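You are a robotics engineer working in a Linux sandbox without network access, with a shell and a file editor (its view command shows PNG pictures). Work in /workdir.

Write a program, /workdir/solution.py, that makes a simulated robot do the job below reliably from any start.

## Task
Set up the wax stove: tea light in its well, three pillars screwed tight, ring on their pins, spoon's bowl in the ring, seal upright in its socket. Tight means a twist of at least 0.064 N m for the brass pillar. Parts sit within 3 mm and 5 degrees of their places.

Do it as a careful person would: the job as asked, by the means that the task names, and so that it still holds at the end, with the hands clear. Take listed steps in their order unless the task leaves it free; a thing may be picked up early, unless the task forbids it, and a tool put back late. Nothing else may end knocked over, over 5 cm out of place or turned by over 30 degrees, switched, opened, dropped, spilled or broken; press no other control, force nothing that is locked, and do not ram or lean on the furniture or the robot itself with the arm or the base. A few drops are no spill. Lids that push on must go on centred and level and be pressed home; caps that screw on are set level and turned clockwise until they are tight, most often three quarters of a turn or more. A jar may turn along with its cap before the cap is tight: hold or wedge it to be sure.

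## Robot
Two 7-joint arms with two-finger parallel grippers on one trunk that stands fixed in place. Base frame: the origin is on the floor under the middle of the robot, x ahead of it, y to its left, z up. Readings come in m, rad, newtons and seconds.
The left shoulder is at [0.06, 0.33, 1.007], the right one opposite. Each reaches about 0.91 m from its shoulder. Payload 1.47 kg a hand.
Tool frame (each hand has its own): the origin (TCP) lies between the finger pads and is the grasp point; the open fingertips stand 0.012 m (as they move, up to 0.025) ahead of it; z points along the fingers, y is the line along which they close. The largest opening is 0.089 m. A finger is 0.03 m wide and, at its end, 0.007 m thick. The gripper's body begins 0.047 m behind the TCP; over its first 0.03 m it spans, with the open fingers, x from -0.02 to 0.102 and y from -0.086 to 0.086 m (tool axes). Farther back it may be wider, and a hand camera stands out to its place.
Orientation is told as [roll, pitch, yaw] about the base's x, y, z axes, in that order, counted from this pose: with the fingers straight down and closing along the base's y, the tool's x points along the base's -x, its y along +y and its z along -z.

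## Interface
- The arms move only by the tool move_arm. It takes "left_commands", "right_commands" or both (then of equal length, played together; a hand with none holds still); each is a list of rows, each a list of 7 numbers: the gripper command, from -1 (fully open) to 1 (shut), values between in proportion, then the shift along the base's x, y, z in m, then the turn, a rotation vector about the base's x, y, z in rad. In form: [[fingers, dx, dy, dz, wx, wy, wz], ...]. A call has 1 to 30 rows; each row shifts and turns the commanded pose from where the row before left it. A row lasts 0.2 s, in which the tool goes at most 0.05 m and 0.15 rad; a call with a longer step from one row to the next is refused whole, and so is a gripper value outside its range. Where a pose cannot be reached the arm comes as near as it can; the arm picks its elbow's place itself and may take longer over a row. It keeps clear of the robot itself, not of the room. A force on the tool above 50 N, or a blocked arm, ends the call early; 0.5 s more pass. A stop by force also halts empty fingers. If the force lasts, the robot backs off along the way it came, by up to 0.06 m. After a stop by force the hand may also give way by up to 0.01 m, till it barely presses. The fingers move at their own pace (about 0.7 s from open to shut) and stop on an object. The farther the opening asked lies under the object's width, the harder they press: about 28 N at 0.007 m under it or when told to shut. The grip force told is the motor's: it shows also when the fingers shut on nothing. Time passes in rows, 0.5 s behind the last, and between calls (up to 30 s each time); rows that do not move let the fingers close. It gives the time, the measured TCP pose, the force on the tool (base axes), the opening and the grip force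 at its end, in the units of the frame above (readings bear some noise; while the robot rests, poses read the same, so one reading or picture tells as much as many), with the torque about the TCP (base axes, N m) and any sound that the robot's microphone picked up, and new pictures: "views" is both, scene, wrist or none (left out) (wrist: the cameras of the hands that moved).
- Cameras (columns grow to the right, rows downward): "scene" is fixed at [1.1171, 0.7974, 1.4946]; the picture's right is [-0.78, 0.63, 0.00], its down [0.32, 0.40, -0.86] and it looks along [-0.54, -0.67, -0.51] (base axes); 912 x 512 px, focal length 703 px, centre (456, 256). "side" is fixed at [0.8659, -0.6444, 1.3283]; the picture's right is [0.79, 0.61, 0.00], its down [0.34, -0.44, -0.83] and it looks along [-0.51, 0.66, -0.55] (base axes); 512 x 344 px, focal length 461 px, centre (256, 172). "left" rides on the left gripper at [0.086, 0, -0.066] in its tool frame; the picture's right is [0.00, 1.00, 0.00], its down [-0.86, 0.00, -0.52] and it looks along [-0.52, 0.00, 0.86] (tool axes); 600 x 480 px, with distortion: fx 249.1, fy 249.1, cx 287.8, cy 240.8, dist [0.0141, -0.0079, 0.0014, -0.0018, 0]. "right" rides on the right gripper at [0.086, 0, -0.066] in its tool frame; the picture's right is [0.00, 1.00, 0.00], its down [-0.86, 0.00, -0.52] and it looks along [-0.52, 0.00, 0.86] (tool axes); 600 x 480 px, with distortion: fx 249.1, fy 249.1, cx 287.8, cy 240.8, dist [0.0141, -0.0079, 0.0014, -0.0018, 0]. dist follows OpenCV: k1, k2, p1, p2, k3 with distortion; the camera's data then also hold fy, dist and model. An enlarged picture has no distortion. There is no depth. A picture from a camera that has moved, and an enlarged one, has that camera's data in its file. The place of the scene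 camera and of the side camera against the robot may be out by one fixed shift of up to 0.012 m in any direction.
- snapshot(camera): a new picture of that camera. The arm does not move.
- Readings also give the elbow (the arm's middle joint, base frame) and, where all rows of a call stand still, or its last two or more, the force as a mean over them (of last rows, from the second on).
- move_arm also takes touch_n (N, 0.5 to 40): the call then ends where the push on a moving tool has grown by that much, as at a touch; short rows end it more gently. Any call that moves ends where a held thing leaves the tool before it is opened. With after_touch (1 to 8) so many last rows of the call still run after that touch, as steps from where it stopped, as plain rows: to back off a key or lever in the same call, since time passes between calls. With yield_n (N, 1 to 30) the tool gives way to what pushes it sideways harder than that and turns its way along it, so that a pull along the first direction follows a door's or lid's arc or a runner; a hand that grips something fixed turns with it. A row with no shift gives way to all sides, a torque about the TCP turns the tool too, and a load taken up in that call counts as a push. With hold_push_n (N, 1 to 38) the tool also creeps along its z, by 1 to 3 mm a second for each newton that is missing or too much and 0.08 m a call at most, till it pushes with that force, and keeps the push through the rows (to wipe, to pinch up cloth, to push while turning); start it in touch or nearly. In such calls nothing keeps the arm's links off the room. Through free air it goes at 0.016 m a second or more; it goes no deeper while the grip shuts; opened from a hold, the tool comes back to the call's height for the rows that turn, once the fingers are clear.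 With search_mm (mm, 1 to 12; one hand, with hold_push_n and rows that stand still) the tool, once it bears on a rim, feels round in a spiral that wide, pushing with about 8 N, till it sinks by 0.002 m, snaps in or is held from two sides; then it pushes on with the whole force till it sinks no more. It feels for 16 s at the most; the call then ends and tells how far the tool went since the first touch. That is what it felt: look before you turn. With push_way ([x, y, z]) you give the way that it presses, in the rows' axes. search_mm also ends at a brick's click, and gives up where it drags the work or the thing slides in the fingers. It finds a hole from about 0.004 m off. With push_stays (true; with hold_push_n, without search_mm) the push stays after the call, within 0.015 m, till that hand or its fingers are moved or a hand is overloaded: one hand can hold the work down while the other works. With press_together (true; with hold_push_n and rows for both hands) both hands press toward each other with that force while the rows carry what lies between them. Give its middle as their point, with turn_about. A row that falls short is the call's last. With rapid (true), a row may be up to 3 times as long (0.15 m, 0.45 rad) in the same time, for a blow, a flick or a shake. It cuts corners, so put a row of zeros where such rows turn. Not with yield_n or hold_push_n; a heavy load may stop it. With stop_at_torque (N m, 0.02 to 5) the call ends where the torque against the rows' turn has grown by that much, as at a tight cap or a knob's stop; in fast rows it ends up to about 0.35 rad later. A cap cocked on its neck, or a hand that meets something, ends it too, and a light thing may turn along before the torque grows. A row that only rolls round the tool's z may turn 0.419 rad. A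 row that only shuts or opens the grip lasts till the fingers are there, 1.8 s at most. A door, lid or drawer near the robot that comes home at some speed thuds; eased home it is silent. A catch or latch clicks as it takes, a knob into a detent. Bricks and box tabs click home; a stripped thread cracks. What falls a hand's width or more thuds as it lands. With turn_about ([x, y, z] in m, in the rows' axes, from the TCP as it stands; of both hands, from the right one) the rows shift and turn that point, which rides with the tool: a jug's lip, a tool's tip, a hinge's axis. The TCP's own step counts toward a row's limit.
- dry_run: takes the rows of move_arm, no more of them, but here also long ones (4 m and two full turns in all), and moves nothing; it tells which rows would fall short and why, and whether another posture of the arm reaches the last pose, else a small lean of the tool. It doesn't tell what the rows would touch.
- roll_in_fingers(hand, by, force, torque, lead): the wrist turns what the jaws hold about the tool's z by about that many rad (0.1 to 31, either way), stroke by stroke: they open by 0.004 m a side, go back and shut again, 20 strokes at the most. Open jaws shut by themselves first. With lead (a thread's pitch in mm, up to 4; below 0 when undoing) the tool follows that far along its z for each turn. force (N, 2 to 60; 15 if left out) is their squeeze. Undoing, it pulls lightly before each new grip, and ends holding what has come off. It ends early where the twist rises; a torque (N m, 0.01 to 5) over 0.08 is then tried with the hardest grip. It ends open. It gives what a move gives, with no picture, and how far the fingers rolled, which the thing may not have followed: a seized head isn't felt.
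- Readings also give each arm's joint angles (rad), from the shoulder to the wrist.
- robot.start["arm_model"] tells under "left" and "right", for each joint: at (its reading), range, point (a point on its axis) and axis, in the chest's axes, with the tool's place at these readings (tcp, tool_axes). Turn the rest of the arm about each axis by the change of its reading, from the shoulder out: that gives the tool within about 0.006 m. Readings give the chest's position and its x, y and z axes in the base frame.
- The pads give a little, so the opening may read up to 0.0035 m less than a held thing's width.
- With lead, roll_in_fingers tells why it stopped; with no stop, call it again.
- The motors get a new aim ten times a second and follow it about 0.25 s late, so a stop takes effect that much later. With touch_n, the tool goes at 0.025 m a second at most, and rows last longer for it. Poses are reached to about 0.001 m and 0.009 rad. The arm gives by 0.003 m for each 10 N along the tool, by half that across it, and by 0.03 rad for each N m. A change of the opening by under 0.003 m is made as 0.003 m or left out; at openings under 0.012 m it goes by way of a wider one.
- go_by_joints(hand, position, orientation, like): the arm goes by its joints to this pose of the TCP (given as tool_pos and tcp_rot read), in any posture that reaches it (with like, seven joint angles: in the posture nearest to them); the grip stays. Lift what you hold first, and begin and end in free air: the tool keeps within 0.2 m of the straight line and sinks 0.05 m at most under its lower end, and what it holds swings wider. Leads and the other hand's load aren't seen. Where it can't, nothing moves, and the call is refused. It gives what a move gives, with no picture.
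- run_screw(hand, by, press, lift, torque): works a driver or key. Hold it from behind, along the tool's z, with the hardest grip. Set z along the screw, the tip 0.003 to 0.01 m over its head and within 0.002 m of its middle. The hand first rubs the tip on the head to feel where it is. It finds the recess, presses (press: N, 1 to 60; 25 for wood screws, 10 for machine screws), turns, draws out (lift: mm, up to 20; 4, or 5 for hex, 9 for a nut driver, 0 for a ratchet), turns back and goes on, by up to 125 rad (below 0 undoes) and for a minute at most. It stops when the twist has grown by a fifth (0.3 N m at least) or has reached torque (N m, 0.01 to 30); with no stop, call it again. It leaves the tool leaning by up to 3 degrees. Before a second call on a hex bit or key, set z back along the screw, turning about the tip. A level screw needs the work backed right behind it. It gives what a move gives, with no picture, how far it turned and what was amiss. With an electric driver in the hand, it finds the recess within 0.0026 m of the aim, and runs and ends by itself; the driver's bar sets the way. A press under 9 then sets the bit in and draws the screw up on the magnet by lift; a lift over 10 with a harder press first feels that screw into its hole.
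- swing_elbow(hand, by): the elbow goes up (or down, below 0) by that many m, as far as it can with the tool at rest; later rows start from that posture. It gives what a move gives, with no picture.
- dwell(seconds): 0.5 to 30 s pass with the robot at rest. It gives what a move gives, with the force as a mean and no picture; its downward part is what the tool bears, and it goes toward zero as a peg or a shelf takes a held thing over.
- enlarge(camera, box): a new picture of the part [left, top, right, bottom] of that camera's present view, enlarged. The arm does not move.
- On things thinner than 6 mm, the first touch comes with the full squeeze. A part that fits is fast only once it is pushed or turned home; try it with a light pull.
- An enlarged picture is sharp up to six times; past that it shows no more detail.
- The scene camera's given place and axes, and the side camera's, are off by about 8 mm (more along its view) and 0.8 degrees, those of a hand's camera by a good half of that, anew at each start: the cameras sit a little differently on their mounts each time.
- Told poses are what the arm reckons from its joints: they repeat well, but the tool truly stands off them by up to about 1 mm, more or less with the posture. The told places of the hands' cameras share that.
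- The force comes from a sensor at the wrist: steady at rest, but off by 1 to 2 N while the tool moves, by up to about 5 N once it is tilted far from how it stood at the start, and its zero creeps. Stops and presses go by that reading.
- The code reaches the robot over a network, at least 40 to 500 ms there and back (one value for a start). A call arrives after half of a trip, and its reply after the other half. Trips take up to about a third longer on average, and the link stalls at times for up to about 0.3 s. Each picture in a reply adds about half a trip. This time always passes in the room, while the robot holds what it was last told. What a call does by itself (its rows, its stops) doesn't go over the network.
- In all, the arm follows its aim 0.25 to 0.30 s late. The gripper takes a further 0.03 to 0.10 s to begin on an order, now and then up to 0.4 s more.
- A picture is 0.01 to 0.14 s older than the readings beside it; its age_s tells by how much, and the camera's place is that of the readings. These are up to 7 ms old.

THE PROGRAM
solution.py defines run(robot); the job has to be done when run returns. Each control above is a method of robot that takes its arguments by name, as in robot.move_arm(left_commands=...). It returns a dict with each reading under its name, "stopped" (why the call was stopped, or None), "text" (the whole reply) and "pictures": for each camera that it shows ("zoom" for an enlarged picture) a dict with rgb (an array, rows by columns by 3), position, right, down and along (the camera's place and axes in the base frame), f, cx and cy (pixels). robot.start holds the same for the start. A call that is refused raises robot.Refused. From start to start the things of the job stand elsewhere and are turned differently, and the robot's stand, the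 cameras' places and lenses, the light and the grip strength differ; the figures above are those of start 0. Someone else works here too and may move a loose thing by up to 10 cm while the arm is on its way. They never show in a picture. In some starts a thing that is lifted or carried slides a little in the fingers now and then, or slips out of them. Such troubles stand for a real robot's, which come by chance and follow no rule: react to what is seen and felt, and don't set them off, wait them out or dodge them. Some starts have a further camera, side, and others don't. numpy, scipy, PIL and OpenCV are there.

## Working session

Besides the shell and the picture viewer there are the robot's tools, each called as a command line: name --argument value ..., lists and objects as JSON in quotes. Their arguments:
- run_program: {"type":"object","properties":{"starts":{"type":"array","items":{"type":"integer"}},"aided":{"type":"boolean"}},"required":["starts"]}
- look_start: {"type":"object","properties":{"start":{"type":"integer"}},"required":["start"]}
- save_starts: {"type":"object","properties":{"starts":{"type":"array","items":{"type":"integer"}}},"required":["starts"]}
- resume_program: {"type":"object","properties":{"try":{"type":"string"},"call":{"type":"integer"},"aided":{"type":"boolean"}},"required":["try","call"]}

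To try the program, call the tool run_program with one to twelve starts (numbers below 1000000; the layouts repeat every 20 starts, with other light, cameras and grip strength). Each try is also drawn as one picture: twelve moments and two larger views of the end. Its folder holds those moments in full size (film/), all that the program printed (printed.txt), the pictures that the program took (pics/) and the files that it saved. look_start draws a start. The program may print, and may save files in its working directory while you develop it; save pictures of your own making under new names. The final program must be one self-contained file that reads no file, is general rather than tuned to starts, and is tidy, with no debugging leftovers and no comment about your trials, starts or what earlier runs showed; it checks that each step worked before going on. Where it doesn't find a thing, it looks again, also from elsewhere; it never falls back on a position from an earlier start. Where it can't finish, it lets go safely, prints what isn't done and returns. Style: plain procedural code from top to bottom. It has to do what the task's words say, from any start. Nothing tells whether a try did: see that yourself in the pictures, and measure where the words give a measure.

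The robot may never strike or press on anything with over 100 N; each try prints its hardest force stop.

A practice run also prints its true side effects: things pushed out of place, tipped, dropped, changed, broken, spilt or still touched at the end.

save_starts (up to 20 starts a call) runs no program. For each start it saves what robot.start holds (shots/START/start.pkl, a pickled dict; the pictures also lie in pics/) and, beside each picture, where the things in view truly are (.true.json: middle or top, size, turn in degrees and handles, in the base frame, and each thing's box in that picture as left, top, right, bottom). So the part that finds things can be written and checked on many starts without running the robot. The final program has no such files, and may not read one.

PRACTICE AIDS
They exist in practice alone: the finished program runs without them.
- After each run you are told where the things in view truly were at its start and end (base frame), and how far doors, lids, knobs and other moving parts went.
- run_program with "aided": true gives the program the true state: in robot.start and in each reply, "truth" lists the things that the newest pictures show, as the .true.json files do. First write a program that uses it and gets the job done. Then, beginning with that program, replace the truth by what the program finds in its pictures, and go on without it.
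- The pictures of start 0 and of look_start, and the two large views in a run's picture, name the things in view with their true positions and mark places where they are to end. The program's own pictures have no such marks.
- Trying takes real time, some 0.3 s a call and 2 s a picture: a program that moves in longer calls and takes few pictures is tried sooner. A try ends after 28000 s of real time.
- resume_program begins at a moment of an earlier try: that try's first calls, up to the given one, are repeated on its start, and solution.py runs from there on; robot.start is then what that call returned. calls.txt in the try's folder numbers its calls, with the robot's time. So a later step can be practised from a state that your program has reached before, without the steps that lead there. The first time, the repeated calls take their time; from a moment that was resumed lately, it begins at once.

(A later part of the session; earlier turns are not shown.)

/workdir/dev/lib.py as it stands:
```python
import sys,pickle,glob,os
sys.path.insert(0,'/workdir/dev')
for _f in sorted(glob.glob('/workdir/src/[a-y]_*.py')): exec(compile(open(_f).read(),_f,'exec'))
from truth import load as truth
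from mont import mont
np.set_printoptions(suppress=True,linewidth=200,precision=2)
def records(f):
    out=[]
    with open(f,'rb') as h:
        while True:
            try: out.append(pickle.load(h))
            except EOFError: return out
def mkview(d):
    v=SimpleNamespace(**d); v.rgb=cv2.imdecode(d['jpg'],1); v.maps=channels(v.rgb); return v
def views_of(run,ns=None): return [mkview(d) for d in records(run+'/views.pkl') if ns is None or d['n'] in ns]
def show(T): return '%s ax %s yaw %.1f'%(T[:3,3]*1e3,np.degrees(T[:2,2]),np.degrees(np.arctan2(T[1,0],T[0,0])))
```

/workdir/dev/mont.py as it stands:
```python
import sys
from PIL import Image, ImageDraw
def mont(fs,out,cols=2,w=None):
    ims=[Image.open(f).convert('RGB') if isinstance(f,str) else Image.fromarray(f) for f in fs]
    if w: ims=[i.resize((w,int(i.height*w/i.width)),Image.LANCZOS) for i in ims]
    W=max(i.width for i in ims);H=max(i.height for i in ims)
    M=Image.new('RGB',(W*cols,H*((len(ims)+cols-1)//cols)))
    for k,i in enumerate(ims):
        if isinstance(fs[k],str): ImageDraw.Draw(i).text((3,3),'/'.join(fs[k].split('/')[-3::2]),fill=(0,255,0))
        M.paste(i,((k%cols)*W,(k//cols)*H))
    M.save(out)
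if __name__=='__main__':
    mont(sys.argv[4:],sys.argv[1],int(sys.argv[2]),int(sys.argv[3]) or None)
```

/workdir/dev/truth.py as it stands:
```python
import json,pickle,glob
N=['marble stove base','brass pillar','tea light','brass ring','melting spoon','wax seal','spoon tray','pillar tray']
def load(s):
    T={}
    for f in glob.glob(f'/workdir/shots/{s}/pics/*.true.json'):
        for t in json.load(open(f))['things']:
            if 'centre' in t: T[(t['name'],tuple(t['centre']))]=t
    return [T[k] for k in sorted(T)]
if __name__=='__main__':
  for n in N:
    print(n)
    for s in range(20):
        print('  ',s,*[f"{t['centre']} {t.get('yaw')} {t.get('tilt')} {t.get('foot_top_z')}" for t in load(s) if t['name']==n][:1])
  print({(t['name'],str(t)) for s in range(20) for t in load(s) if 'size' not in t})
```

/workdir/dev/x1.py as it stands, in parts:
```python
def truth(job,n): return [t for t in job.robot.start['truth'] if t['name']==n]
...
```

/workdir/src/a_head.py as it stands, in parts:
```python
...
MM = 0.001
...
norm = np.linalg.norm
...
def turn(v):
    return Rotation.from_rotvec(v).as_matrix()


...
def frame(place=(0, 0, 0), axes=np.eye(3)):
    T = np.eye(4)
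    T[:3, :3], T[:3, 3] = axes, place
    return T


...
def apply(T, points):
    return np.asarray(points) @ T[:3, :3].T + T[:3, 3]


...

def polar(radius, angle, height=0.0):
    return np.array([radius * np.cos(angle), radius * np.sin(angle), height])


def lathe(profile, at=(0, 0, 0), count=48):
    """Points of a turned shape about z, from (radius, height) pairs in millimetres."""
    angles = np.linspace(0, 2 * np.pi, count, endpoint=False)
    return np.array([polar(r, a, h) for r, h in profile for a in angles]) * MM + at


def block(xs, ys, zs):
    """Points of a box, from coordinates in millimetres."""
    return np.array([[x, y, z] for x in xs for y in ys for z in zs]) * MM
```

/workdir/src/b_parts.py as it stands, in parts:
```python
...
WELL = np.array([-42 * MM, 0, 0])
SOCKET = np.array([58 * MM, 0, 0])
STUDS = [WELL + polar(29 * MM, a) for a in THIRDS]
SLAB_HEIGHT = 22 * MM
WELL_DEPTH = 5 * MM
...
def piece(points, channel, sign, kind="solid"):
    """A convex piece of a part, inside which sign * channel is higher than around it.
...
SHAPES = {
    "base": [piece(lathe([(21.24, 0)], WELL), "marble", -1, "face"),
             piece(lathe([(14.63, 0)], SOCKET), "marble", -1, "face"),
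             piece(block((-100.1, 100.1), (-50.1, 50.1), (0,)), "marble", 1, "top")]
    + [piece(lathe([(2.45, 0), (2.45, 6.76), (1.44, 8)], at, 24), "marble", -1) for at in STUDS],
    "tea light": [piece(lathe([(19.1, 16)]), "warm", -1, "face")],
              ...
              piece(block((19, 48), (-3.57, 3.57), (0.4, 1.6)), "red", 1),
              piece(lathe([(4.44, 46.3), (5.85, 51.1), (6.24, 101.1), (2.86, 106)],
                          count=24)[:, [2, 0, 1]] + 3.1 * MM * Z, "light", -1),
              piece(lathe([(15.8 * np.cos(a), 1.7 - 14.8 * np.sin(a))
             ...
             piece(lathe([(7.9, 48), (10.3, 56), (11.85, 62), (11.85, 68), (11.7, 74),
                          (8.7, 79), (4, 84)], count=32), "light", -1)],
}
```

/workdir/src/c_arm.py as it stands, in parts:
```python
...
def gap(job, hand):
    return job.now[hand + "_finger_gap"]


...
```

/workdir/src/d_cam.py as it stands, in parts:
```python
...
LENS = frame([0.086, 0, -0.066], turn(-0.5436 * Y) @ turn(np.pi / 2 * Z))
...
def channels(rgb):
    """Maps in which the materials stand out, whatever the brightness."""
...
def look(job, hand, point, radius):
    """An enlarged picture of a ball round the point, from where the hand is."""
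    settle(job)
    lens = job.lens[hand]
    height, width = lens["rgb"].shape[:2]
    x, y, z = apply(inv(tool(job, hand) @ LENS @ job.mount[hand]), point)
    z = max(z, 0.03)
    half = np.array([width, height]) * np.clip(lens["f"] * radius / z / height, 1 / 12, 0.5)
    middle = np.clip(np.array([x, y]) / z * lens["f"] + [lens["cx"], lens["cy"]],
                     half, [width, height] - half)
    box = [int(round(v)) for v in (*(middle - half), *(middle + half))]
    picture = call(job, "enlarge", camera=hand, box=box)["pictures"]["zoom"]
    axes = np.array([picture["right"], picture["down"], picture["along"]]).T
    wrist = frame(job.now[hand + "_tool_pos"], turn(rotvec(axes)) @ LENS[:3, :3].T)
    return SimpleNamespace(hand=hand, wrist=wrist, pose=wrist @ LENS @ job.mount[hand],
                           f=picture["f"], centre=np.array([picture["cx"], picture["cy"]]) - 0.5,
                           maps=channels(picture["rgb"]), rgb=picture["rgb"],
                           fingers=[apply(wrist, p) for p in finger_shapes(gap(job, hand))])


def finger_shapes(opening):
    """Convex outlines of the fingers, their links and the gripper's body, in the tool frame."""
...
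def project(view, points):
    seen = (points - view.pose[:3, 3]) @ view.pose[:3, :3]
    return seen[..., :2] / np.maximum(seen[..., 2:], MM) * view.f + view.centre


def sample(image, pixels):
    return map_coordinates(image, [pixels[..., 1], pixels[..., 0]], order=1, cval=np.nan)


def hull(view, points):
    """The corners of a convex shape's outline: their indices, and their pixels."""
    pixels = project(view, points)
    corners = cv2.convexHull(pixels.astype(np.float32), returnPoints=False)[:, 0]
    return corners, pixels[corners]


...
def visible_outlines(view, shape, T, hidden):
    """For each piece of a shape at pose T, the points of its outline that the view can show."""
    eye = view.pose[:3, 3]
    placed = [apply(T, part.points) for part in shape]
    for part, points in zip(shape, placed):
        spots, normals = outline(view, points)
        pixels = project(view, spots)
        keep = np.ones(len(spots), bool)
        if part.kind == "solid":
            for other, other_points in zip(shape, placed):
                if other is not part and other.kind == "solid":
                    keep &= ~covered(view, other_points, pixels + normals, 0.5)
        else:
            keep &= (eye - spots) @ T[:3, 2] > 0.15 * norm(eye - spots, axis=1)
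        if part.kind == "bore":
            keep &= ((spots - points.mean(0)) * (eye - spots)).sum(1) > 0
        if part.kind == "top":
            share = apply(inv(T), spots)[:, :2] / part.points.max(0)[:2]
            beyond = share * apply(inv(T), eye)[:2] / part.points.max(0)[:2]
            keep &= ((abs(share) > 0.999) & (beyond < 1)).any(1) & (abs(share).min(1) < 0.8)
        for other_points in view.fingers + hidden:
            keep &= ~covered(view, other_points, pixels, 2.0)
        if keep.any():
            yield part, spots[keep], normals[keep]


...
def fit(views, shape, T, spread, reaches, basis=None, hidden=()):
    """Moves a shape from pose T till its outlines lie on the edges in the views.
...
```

View /workdir/dev/m.png

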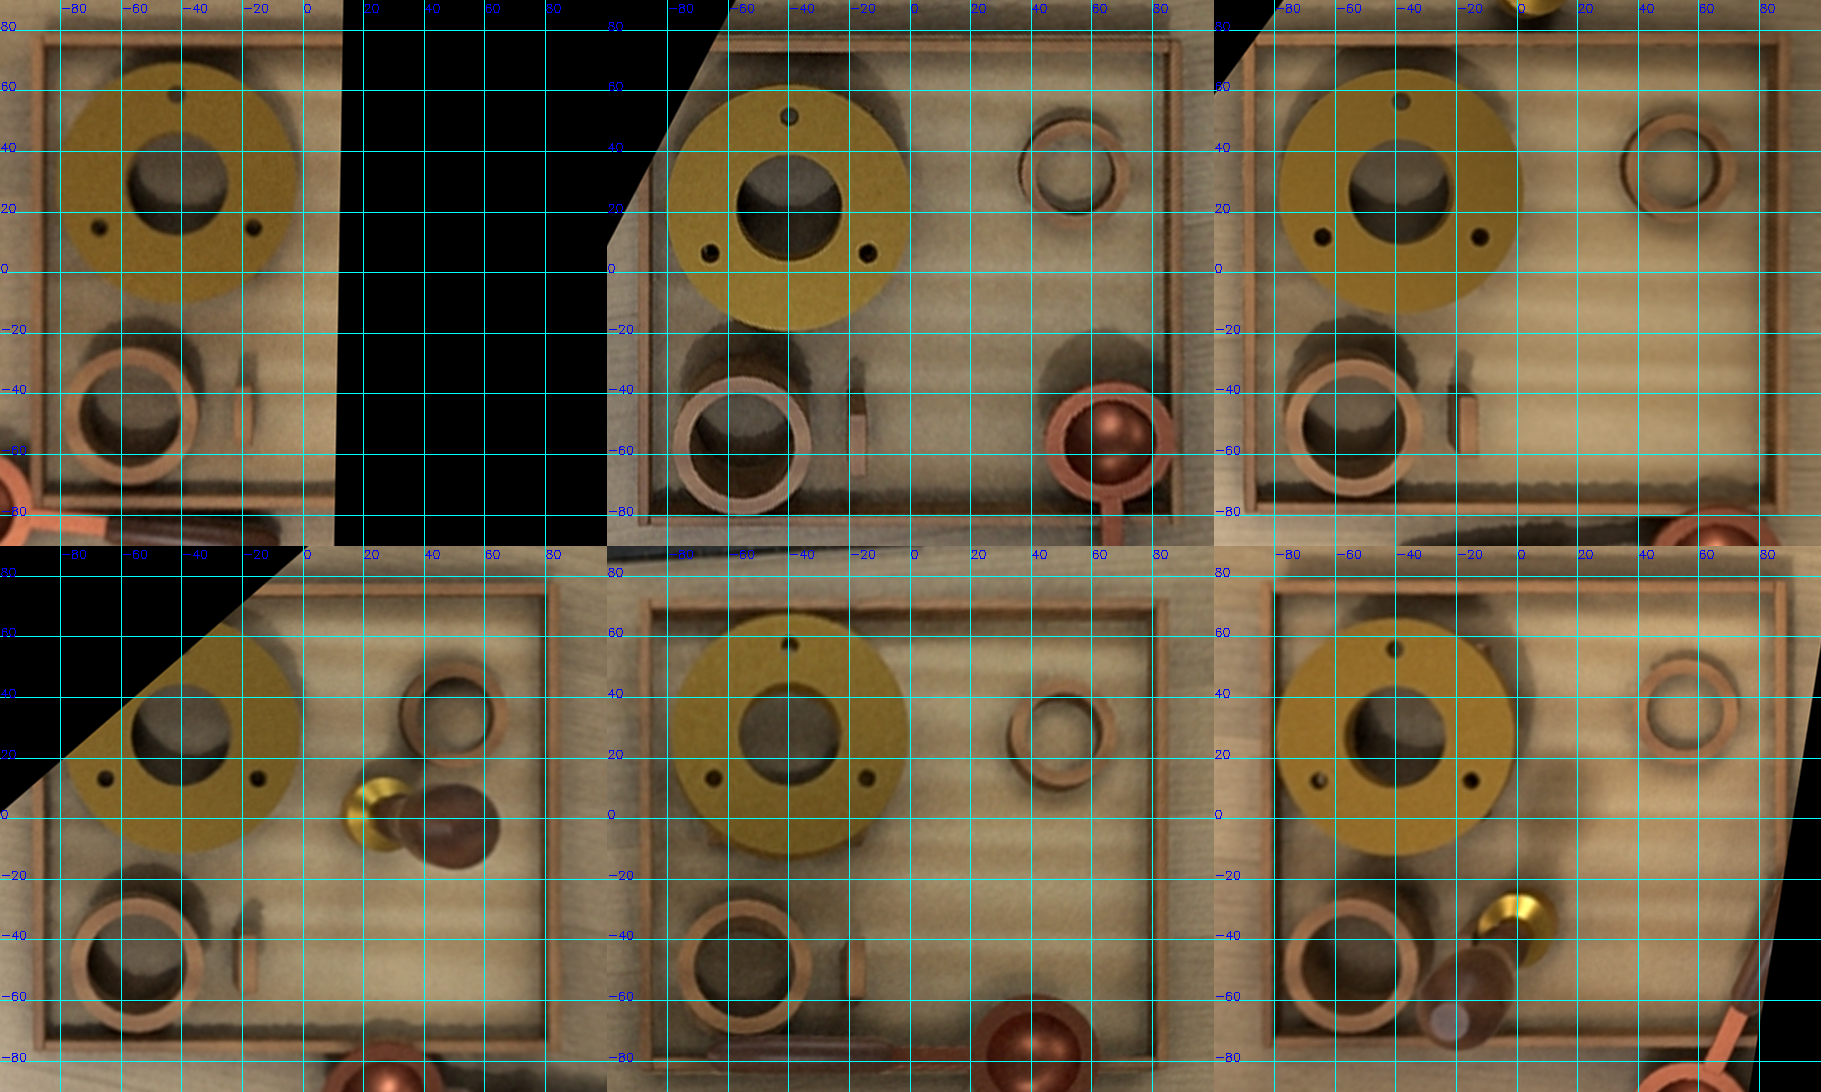

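```bash
cd /workdir
python3 - <<'E'
s=open('src/a_head.py').read()
s=s.replace('''def block(xs, ys, zs):''','''def rod(profile, height, count=24):
    """Points of a turned shape about a line along x, from (radius, x) pairs in millimetres."""
    return lathe(profile, count=count)[:, [2, 0, 1]] + height * MM * Z


def block(xs, ys, zs):''')
s=s.replace('''def polar(''','''def circle(count, span=2 * np.pi):
    return np.arange(count) * span / count


def polar(''')
s=s.replace('''    angles = np.linspace(0, 2 * np.pi, count, endpoint=False)
    return np.array([polar(r, a, h) for r, h in profile for a in angles]) * MM + at''','''    return np.array([polar(r, a, h) for r, h in profile for a in circle(count)]) * MM + at''')
open('src/a_head.py','w').write(s)
s=open('src/b_parts.py').read()
s=s.replace('''              piece(lathe([(4.44, 46.3), (5.85, 51.1), (6.24, 101.1), (2.86, 106)],
                          count=24)[:, [2, 0, 1]] + 3.1 * MM * Z, "light", -1),''','''              piece(rod([(4.44, 46.3), (5.85, 51.1), (6.24, 101.1), (2.86, 106)], 3.1), "light", -1),''')
s=s.replace('''                          (8.7, 79), (4, 84)], count=32), "light", -1)],
}
''','''                          (8.7, 79), (4, 84)], count=32), "light", -1)],
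    "tray": [piece(block((-90, 90), (-80, 80), (0, 16)), "red", 1)],
}
SHAPES["fitted tray"] = SHAPES["tray"]


def mark(channel, contrast, inside, outside):
    """Pairs of points on and beside a part, between which a channel differs by about so much."""
    return SimpleNamespace(channel=channel, contrast=contrast, inside=inside, outside=outside)


def round_mark(channel, contrast, inside, outside, heights, at=(0, 0, 0), count=8):
    return mark(channel, contrast, *(lathe([(r, h) for h in heights], at, count)
                                     for r in (inside, outside)))


def box_points(x, y, z):
    """Points along the four sides of a level rectangle, from its half sizes in millimetres."""
    return np.vstack([block((-x, x), (-30, 0, 30), (z,)), block((-70, -25, 25, 70), (-y, y), (z,))])


# The first mark of each part is a round one; the search begins with that alone.
MARKS = {
    "base": [round_mark("marble", -0.3, 7, 23, [0], SOCKET),
             mark("marble", 0.25, box_points(92, 42, 0), box_points(112, 62, -10)),
             round_mark("marble", -0.3, 18, 30, [0], WELL)],
    "tea light": [round_mark("marble", 0.3, 14, 26, [16]),
                  round_mark("marble", 0.3, 6, 23, [16], count=12)],
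    "pillar": [round_mark("yellow", 0.35, 0, 11, [25]),
               round_mark("yellow", 0.35, 0, 10, [5, 15, 35, 46], count=6)],
    "ring": [round_mark("yellow", 0.35, 34, 46, [7]),
             round_mark("yellow", 0.35, 22, 11, [7]),
             mark("light", -0.4, lathe([(29, 7)], count=3)[:, [1, 0, 2]],
                  lathe([(22, 7)], count=3)[:, [1, 0, 2]])],
    "spoon": [round_mark("red", 0.25, 15, 27, [1]),
              mark("red", 0.25, block((28, 40), (0, 0), (1,)), block((28, 40), (-10, 10), (1,))),
              mark("light", -0.4, block((56, 70, 84, 98), (0, 0), (3,)),
                   block((56, 70, 84, 98), (-12, 12), (3,)))],
    "seal": [round_mark("yellow", 0.35, 8, 19, [8]),
             round_mark("light", -0.4, 0, 13, [25, 40]),
             round_mark("light", -0.4, 5, 18, [60, 72])],
    "tray": [round_mark("red", 0.1, 0, 12, [16], (-88 * MM, -78 * MM, 0)),
             mark("red", 0.1, box_points(88, 78, 16), box_points(100, 90, 10)),
             mark("red", 0.1, box_points(88, 78, 16), box_points(74, 64, 10))],
}
MARKS["fitted tray"] = MARKS["tray"] + [round_mark("red", 0.1, 19.5, 30, [26], CUP),
                                        round_mark("red", 0.1, 15.5, 0, [14], HOOP)]

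STANDING = [np.eye(3)]
LYING = [turn(a * Z) @ turn(np.pi / 2 * Y) for a in circle(48)]
ATTITUDES = {
    "base": [turn(a * Z) for a in circle(120)],
    "tea light": STANDING,
    "pillar": STANDING + LYING,
    "ring": [turn(a * Z) for a in circle(24, 2 * np.pi / 3)],
    "spoon": [turn(a * Z) @ turn(b * Y) for a in circle(72) for b in (-0.3, -0.1, 0.1, 0.3)],
    "seal": STANDING + LYING,
    "tray": [turn(a * Z) for a in circle(240)],
}
ATTITUDES["fitted tray"] = ATTITUDES["tray"]
''')
s=s.replace('''SLAB_HEIGHT =''','''CUP = np.array([-56, -49, 0]) * MM
HOOP = np.array([53, 33, 0]) * MM
SLAB_HEIGHT =''')
open('src/b_parts.py','w').write(s)
s=open('src/d_cam.py').read()
s=s.replace('''    return SimpleNamespace(hand=hand, wrist=wrist, pose=wrist @ LENS @ job.mount[hand],
                           f=picture["f"], centre=np.array([picture["cx"], picture["cy"]]) - 0.5,
                           maps=channels(picture["rgb"]), rgb=picture["rgb"],
                           fingers=[apply(wrist, p) for p in finger_shapes(gap(job, hand))])
''','''    view = SimpleNamespace(wrist=wrist, pose=wrist @ LENS @ job.mount[hand], f=picture["f"],
                           centre=np.array([picture["cx"], picture["cy"]]) - 0.5,
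                           maps=channels(picture["rgb"]))
    blank_fingers(view, gap(job, hand))
    return view


def blank_fingers(view, opening):
    for points in finger_shapes(opening):
        corners = hull(view, apply(view.wrist, points))[1].round().astype(np.int32)
        for image in view.maps.values():
            cv2.fillConvexPoly(image, corners, np.nan)
''')
s=s.replace("for other_points in view.fingers + hidden:","for other_points in hidden:")
s=s.replace('''def sample(image, pixels):
    return map_coordinates(image, [pixels[..., 1], pixels[..., 0]], order=1, cval=np.nan)
''','''def sample(image, pixels, order=1):
    return map_coordinates(image, [pixels[..., 1], pixels[..., 0]], order=order, cval=np.nan)
''')
open('src/d_cam.py','w').write(s)
s=open('dev/lib.py').read()
s=s.replace("v.maps=channels(v.rgb); return v","v.maps=channels(v.rgb); blank_fingers(v,v.gap); return v")
open('dev/lib.py','w').write(s)
E
cat > src/e_find.py <<'E'
# ---------------------------------------------------------------- finding things

def likeness(views, marks, places, axes):
    """How well the views show the marks, turned by axes, at each of the places; 1 is best."""
    score = 0.0
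    for m in marks:
        pairs = []
        for view in views:
            inside, outside = (sample(view.maps[m.channel],
                                      project(view, places[:, None] + points @ axes.T), 0)
                               for points in (m.inside, m.outside))
            pairs.append(np.clip((inside - outside) / m.contrast, -1, 1))
        pairs = np.hstack(pairs)
        score += np.nansum(pairs, 1) / np.maximum(np.isfinite(pairs).sum(1), 0.7 * pairs.shape[1])
    return score / len(marks)


def candidates(views, name, spot, radius, heights, most):
    """Rough poses of a part whose first mark lies near the spot, at one of the heights."""
    first = MARKS[name][0]
    middle = first.inside.mean(0)
    steps = np.arange(-radius, radius, 3 * MM)
    places = np.stack(np.meshgrid(spot[0] + steps, spot[1] + steps, heights), -1).reshape(-1, 3)
    centred = mark(first.channel, first.contrast, first.inside - middle, first.outside - middle)
    scores = likeness(views, [centred], places, np.eye(3))
    places = places[np.argsort(-scores)[:1500]]
    attitudes = ATTITUDES[name]
    scores = np.array([likeness(views, MARKS[name], places - R @ middle, R) for R in attitudes])
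    found = []
    while len(found) < most and scores.max() > 0.25:
        attitude, place = np.unravel_index(scores.argmax(), scores.shape)
        R = attitudes[attitude]
        found.append((frame(places[place] - R @ middle, R),scores.max()))
        scores[:, norm(places - places[place], axis=1) < 15 * MM] = 0
    return found
E
cat > dev/t1.py <<'E'
exec(open('dev/lib.py').read())
import time
TN={'base':'marble stove base','tea light':'tea light','pillar':'brass pillar','ring':'brass ring','spoon':'melting spoon','seal':'wax seal','tray':'pillar tray','fitted tray':'spoon tray'}
MID={'base':[0,0,-7],'tea light':[0,0,8],'pillar':[0,0,28.5],'ring':[0,0,3.5],'spoon':[42.5,0,-1.8],'seal':[0,0,42],'tray':[0,0,8],'fitted tray':[0,0,13]}
names=sys.argv[1].split(',')
for s in (20,21,22,23,24,26,27,28,29,31,33,39):
    V=views_of(f'runs/008_start{s}')
    for name in names:
        VV,spot={'base':(V[:2],(.57,0)),'tea light':(V[2:4],(.55,.25)),'pillar':(V[2:4],(.55,.25)),'tray':(V[2:4],(.55,.25))}.get(name,(V[4:],(.52,-.24)))
        H=.759+np.arange(5,45,6)*MM
        if 'tray' in name: H=[.775]
        t0=time.time(); C=candidates(VV,name,spot,.24,H,6); t1=time.time()
        tr=[t for t in truth(s%20) if t['name']==TN[name]]
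        out=[]
        for T,sc in C:
            sp=[.01]*3+([.2]*3 if name=='spoon' else [.03,.03,.1])
            T2,q=fit(VV,SHAPES[name],T,sp,[6,4,3,2])
            e=min((norm(apply(T2,np.array(MID[name])*MM)-t['centre']),(np.degrees(np.arctan2(T2[1,0],T2[0,0]))-t['yaw']+180)%360-180) for t in tr)
            out.append('%s%.2f/%.2f%s'%('*' if e[0]<.012 else ' ',sc,q,'(%.0f %.0f%s)'%(e[0]*1e3,e[1],'L' if T2[2,2]<.5 else '') if e[0]<.012 else ''))
        print(s,name,'%.1f %.1f'%(t1-t0,time.time()-t1),*out)
E
python3 dev/t1.py "base,tea light,pillar" | sort -k2,2 -s
```

```text
20 base 3.7 0.4  1.00/0.73 *0.90/0.72(12 0) *0.75/0.32(11 0) *0.72/0.23(8 0)  0.66/0.35 *0.65/0.27(8 -179)
21 base 3.5 0.3 *1.00/0.96(3 0) *0.93/0.96(3 0) *0.92/0.96(3 0) *0.86/0.95(3 0) *0.83/0.51(9 -0) *0.73/0.96(3 0)
22 base 4.0 0.3 *0.96/0.65(4 0) *0.92/0.68(4 -0) *0.80/0.69(5 0) *0.71/0.68(4 -0) *0.70/0.67(3 -0) *0.66/0.68(4 -0)
23 base 4.0 0.3 *0.99/0.85(0 0) *0.94/0.86(0 0) *0.94/0.84(0 0) *0.73/0.84(0 0) *0.66/0.39(1 -179)  0.62/0.21
24 base 3.8 0.3 *0.99/0.93(4 1) *0.97/0.93(4 1) *0.73/0.92(4 1) *0.69/0.44(4 -179)  0.61/0.32  0.60/0.20
26 base 3.9 0.3 *0.98/0.83(5 1) *0.93/0.84(5 1) *0.82/0.82(5 1) *0.71/0.83(5 1) *0.68/0.36(5 -179)  0.62/0.16
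27 base 3.8 0.3 *1.00/0.87(6 -0) *0.92/0.88(6 -0) *0.87/0.87(6 -0) *0.81/0.88(6 -0) *0.68/0.39(6 180)  0.65/0.22
28 base 3.6 0.3 *1.00/0.82(2 -0) *0.97/0.81(2 -0) *0.84/0.81(2 -0) *0.78/0.82(2 0) *0.67/0.82(2 -0) *0.65/0.46(2 180)
29 base 3.6 0.3 *1.00/0.74(2 -1) *0.96/0.72(2 -1) *0.81/0.73(3 -1) *0.67/0.40(2 179)  0.66/0.17 *0.62/0.34(10 179)
31 base 4.0 0.4 *1.00/0.45(4 -0) *0.91/0.44(4 -0) *0.79/0.25(6 -1) *0.75/0.45(4 0)  0.68/0.22 *0.66/0.18(10 179)
33 base 4.7 0.4 *0.99/0.52(4 0) *0.80/0.59(2 -0) *0.70/0.49(7 0) *0.68/0.47(6 0)  0.65/0.19 *0.65/0.27(2 180)
39 base 3.1 0.3 *0.98/0.79(3 -1) *0.96/0.79(2 -1) *0.93/0.78(2 -1) *0.85/0.78(3 -1) *0.76/0.31(9 -180) *0.72/0.77(2 -1)
20 pillar 1.8 0.1 *0.83/0.56(9 93) *0.82/0.39(3 93) *0.82/0.25(7 93) *0.76/0.46(9 93)  0.75/0.24  0.68/0.28
21 pillar 2.0 0.1 *0.92/0.42(4 95) *0.88/0.53(11 95) *0.83/0.32(5 95) *0.82/0.61(5 95)  0.78/0.33 *0.78/0.31(10 95)
22 pillar 1.8 0.1 *0.83/0.33(6 104) *0.83/0.36(1 104) *0.80/0.29(2 104) *0.80/0.49(4 104) *0.79/0.46(4 104)  0.70/0.00
23 pillar 1.8 0.2 *0.87/0.44(4 75) *0.84/0.39(3 75) *0.84/0.39(4 75) *0.79/0.43(1 75) *0.74/0.39(11 75)  0.71/0.36
24 pillar 1.9 0.1 *0.92/0.32(3 108) *0.91/0.39(9 108) *0.90/0.33(5 108) *0.87/0.48(9 108) *0.84/0.45(10 108) *0.79/0.36(2 108)
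26 pillar 1.9 0.1 *0.83/0.47(5 76) *0.80/0.30(3 76) *0.80/0.43(2 76) *0.71/0.33(3 76) *0.70/0.31(9 76)  0.69/0.25
27 pillar 1.6 0.0 *0.89/0.39(3 88) *0.89/0.29(1 88) *0.85/0.47(2 88) *0.84/0.35(7 88) *0.76/0.36(12 88)  0.75/0.33
28 pillar 1.8 0.1 *0.87/0.38(2 91) *0.86/0.40(6 91) *0.84/0.32(3 91)  0.83/0.39 *0.82/0.38(5 91)  0.80/0.36
29 pillar 1.7 0.1 *0.87/0.39(4 64) *0.85/0.49(6 64)  0.82/0.19 *0.82/0.45(1 64) *0.80/0.47(9 64)  0.72/0.21
31 pillar 1.7 0.1 *0.92/0.46(7 88) *0.89/0.30(4 88) *0.84/0.36(3 88) *0.78/0.33(12 88)  0.65/0.25  0.65/0.22
33 pillar 1.3 0.0 *0.85/0.44(11 84) *0.83/0.45(6 84) *0.73/0.46(4 84)  0.72/0.54  0.70/0.35  0.69/0.48
39 pillar 1.6 0.1 *0.88/0.51(1 105) *0.87/0.49(1 105) *0.84/0.40(1 105) *0.80/0.36(11 105) *0.75/0.35(12 105) *0.71/0.37(5 105)
20 tea light 1.0 0.1 *1.00/0.57(10 77) *0.95/0.50(11 77)  0.80/0.24  0.80/0.29 *0.75/0.23(10 77)  0.75/0.26
21 tea light 0.8 0.1 *1.00/0.89(2 -151) *0.83/0.83(2 -151) *0.72/0.52(11 -151)  0.71/0.27  0.65/0.19  0.62/0.16
22 tea light 1.1 0.1 *1.00/0.80(2 -156) *0.87/0.66(2 -156)  0.79/0.26  0.79/0.37  0.71/0.26  0.69/0.19
23 tea light 1.0 0.1 *1.00/0.80(2 -62) *0.80/0.78(2 -62) *0.79/0.26(11 -62)  0.77/0.30  0.68/0.19 *0.66/0.59(8 -62)
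24 tea light 0.7 0.0 *1.00/0.63(3 -42) *0.97/0.51(7 -42)  0.83/0.28  0.77/0.29  0.76/0.31  0.74/0.00
26 tea light 0.9 0.1 *1.00/1.00(5 -26) *0.90/0.93(4 -26)  0.78/0.00  0.77/0.57  0.75/0.15  0.72/0.30
27 tea light 0.8 0.0 *1.00/0.54(4 -144) *0.99/0.54(7 -144)  0.83/0.29  0.81/0.21  0.80/0.22  0.77/0.30
28 tea light 0.9 0.1 *1.00/0.78(2 -157)  0.82/0.32  0.79/0.26  0.79/0.21 *0.77/0.76(2 -157)  0.76/0.11
29 tea light 1.0 0.0 *1.00/0.80(3 55) *0.93/0.71(2 55)  0.80/0.26  0.78/0.11  0.77/0.14  0.75/0.18
31 tea light 0.9 0.0 *1.00/0.81(7 -39) *0.88/0.54(4 -39)  0.79/0.43  0.66/0.19  0.63/0.16  0.62/0.24
33 tea light 0.7 0.1 *1.00/0.59(3 -58)  0.83/0.32  0.78/0.27  0.78/0.41  0.77/0.24  0.74/0.18
39 tea light 0.9 0.0 *1.00/0.61(3 -22) *0.96/0.47(2 -22)  0.79/0.54  0.71/0.24  0.67/0.25  0.63/0.17
```

```bash
cd /workdir && python3 dev/t1.py "ring,spoon,seal,tray,fitted tray" | sort -k2,2 -s
```

```text
20 fitted tray 12.2 0.1 *0.54/0.60(9 -0) *0.51/0.57(9 -0)  0.40/0.33  0.39/0.31  0.37/0.13  0.37/0.06
21 fitted tray 10.6 0.1 *0.79/0.66(3 1)  0.51/0.36  0.48/0.40 *0.48/0.63(3 -179)  0.45/0.04  0.44/0.46
22 fitted tray 11.6 0.1 *0.41/0.41(2 -180) *0.39/0.35(7 -0)  0.38/0.05  0.37/0.00  0.36/0.09  0.36/0.07
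23 fitted tray 12.3 0.1 *0.46/0.41(11 -0)  0.37/0.12  0.36/0.12  0.36/0.10  0.35/0.43  0.35/0.08
24 fitted tray 11.1 0.1 *0.59/0.35(3 0) *0.58/0.27(5 -178) *0.42/0.43(5 -1)  0.39/0.17  0.39/0.06  0.38/0.06
26 fitted tray 11.0 0.1 *0.78/0.57(4 -1) *0.48/0.54(4 179)  0.44/0.19  0.42/0.28  0.41/0.24  0.41/0.25
27 fitted tray 11.6 0.1 *0.49/0.49(8 -0) *0.43/0.53(7 180)  0.37/0.09 *0.36/0.24(12 88)  0.34/0.27 *0.34/0.29(12 -90)
28 fitted tray 11.5 0.1 *0.69/0.39(6 0) *0.42/0.41(4 -180)  0.41/0.06  0.41/0.10  0.41/0.10  0.40/0.06
29 fitted tray 11.7 0.1 *0.71/0.51(3 -0)  0.37/0.28  0.36/0.06  0.35/0.09  0.35/0.00  0.34/0.06
20 ring 1.2 0.2 *0.79/0.34(9 118)  0.55/0.28 *0.53/0.31(11 120)  0.53/0.20 *0.51/0.28(9 86)  0.46/0.16
21 ring 1.4 0.2 *0.95/0.59(2 120)  0.64/0.27 *0.52/0.58(3 120)  0.49/0.24  0.45/0.16  0.39/0.24
22 ring 1.3 0.2 *0.82/0.42(7 119)  0.68/0.35  0.60/0.32 *0.55/0.28(4 120)  0.52/0.27  0.38/0.09
23 ring 1.3 0.2 *0.65/0.39(8 119) *0.64/0.50(9 120)  0.57/0.36  0.53/0.28 *0.50/0.39(11 122)  0.50/0.30
24 ring 1.4 0.3 *0.86/0.51(3 120)  0.64/0.28 *0.63/0.32(8 120)  0.57/0.23  0.53/0.23  0.37/0.21
26 ring 1.2 0.2 *0.96/0.49(6 120) *0.66/0.33(9 119) *0.61/0.26(10 119) *0.48/0.34(8 -176)  0.40/0.21  0.40/0.13
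27 ring 1.3 0.3 *0.77/0.48(6 119)  0.63/0.23 *0.61/0.36(6 119)  0.59/0.18  0.43/0.17  0.42/0.16
28 ring 1.3 0.2 *0.83/0.51(3 120)  0.66/0.27  0.60/0.28  0.58/0.20  0.34/0.15  0.34/0.14
29 ring 1.4 0.2 *0.82/0.41(3 120)  0.64/0.25  0.60/0.26 *0.46/0.34(7 120)  0.46/0.25  0.42/0.10
31 ring 1.2 0.1 *0.83/0.42(7 120)  0.67/0.21 *0.65/0.35(6 120)  0.45/0.20  0.38/0.11  0.38/0.10
20 seal 2.1 0.2 *0.80/0.50(6 -131)  0.59/0.15 *0.53/0.55(6 -131)  0.52/0.32  0.49/0.19  0.49/0.15
21 seal 2.2 0.2 *0.83/0.58(2 -141) *0.72/0.63(2 -141)  0.54/0.22  0.51/0.28 *0.50/0.43(4 -141)  0.49/0.18
22 seal 2.1 0.3 *0.74/0.23(4 -176)  0.54/0.24  0.48/0.11  0.48/0.16 *0.48/0.35(9 -176)  0.46/0.19
23 seal 2.4 0.2 *0.71/0.50(11 153)  0.54/0.28  0.51/0.17  0.47/0.17  0.45/0.16  0.45/0.17
24 seal 2.4 0.3 *0.81/0.40(5 -68) *0.68/0.49(8 -68)  0.66/0.23  0.60/0.21  0.52/0.15  0.51/0.12
26 seal 2.2 0.5 *0.74/0.32(5 73) *0.65/0.45(7 73)  0.51/0.16  0.49/0.10  0.48/0.10  0.47/0.18
27 seal 2.5 0.2 *0.66/0.38(5 -57)  0.66/0.30  0.56/0.29  0.55/0.46  0.55/0.18  0.55/0.12
28 seal 2.0 0.2 *0.81/0.46(4 -134)  0.62/0.34  0.58/0.26  0.53/0.17  0.52/0.13  0.50/0.21
29 seal 2.3 0.2 *0.77/0.62(8 119)  0.63/0.24  0.54/0.21  0.47/0.23  0.46/0.19  0.46/0.15
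31 seal 2.1 0.2 *0.83/0.48(8 166) *0.61/0.51(9 166)  0.55/0.14  0.50/0.17  0.50/0.15 *0.45/0.30(7 114L)
20 spoon 5.5 0.2 *0.82/0.50(6 -3) *0.75/0.55(9 -1) *0.73/0.54(12 1)  0.59/0.35  0.56/0.23  0.56/0.18
21 spoon 5.2 0.2 *0.97/0.77(1 0) *0.84/0.79(1 0) *0.78/0.48(2 -5) *0.71/0.43(6 1)  0.67/0.28  0.65/0.18
22 spoon 5.7 0.2  0.78/0.36 *0.68/0.26(7 -11)  0.62/0.30 *0.56/0.46(7 6) *0.55/0.24(11 -15) *0.54/0.24(8 -17)
23 spoon 5.7 0.3  0.70/0.27  0.69/0.39  0.63/0.56  0.57/0.26  0.55/0.27  0.52/0.30
24 spoon 6.0 0.2 *0.89/0.57(6 4) *0.67/0.51(4 6) *0.66/0.26(8 9) *0.63/0.51(3 -2) *0.61/0.56(4 -0)  0.53/0.33
26 spoon 5.5 0.2 *0.95/0.69(4 -1) *0.83/0.52(4 0) *0.82/0.49(2 0) *0.73/0.60(5 -1) *0.64/0.37(9 -3) *0.57/0.30(9 -1)
27 spoon 5.8 0.3 *0.93/0.42(8 -1) *0.85/0.47(10 -2)  0.67/0.26  0.64/0.30  0.57/0.16  0.57/0.20
28 spoon 5.4 0.3  0.91/0.47  0.79/0.56 *0.72/0.47(11 8) *0.67/0.34(10 8)  0.65/0.56  0.65/0.39
29 spoon 5.4 0.2 *0.85/0.52(4 -0)  0.72/0.37 *0.65/0.31(5 4) *0.63/0.26(6 -2) *0.56/0.32(7 -7)  0.53/0.22
31 spoon 5.5 0.2 *0.94/0.62(6 -4) *0.87/0.61(8 -1) *0.70/0.30(8 12)  0.69/0.54 *0.68/0.42(4 -8)  0.62/0.30
20 tray 8.4 0.1 *0.66/0.69(11 180)  0.64/0.27 *0.60/0.70(11 -0)  0.59/0.15  0.56/0.36  0.54/0.15
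21 tray 7.7 0.1 *0.85/0.83(1 0) *0.83/0.84(1 -180)  0.59/0.23  0.56/0.25  0.56/0.22  0.55/0.32
22 tray 8.1 0.1 *0.87/0.61(4 -0) *0.85/0.62(5 180)  0.64/0.23  0.58/0.28  0.57/0.21  0.57/0.32
23 tray 9.5 0.1 *0.71/0.61(1 -179) *0.71/0.61(1 1)  0.59/0.35  0.55/0.37  0.54/0.38  0.53/0.36
24 tray 9.0 0.0 *0.65/0.58(7 0) *0.60/0.57(8 180)  0.56/0.36  0.55/0.12  0.53/0.23  0.53/0.45
26 tray 8.6 0.1 *0.89/0.59(4 0) *0.86/0.60(4 -180)  0.62/0.28  0.59/0.13  0.57/0.32  0.56/0.27
27 tray 8.1 0.1 *0.86/0.68(6 1) *0.83/0.68(6 -179)  0.59/0.30  0.56/0.36  0.55/0.34  0.55/0.41
28 tray 7.3 0.1 *0.78/0.70(4 180) *0.71/0.69(4 -0)  0.59/0.53  0.56/0.28  0.56/0.18  0.52/0.12
29 tray 7.6 0.1 *0.64/0.64(5 180) *0.63/0.64(5 -0)  0.49/0.29  0.49/0.28  0.48/0.33  0.47/0.10Traceback (most recent call last):
  File "/workdir/dev/t1.py", line 18, in <module>
    e=min((norm(apply(T2,np.array(MID[name])*MM)-t['centre']),(np.degrees(np.arctan2(T2[1,0],T2[0,0]))-t['yaw']+180)%360-180) for t in tr)
ValueError: min() iterable argument is empty
```

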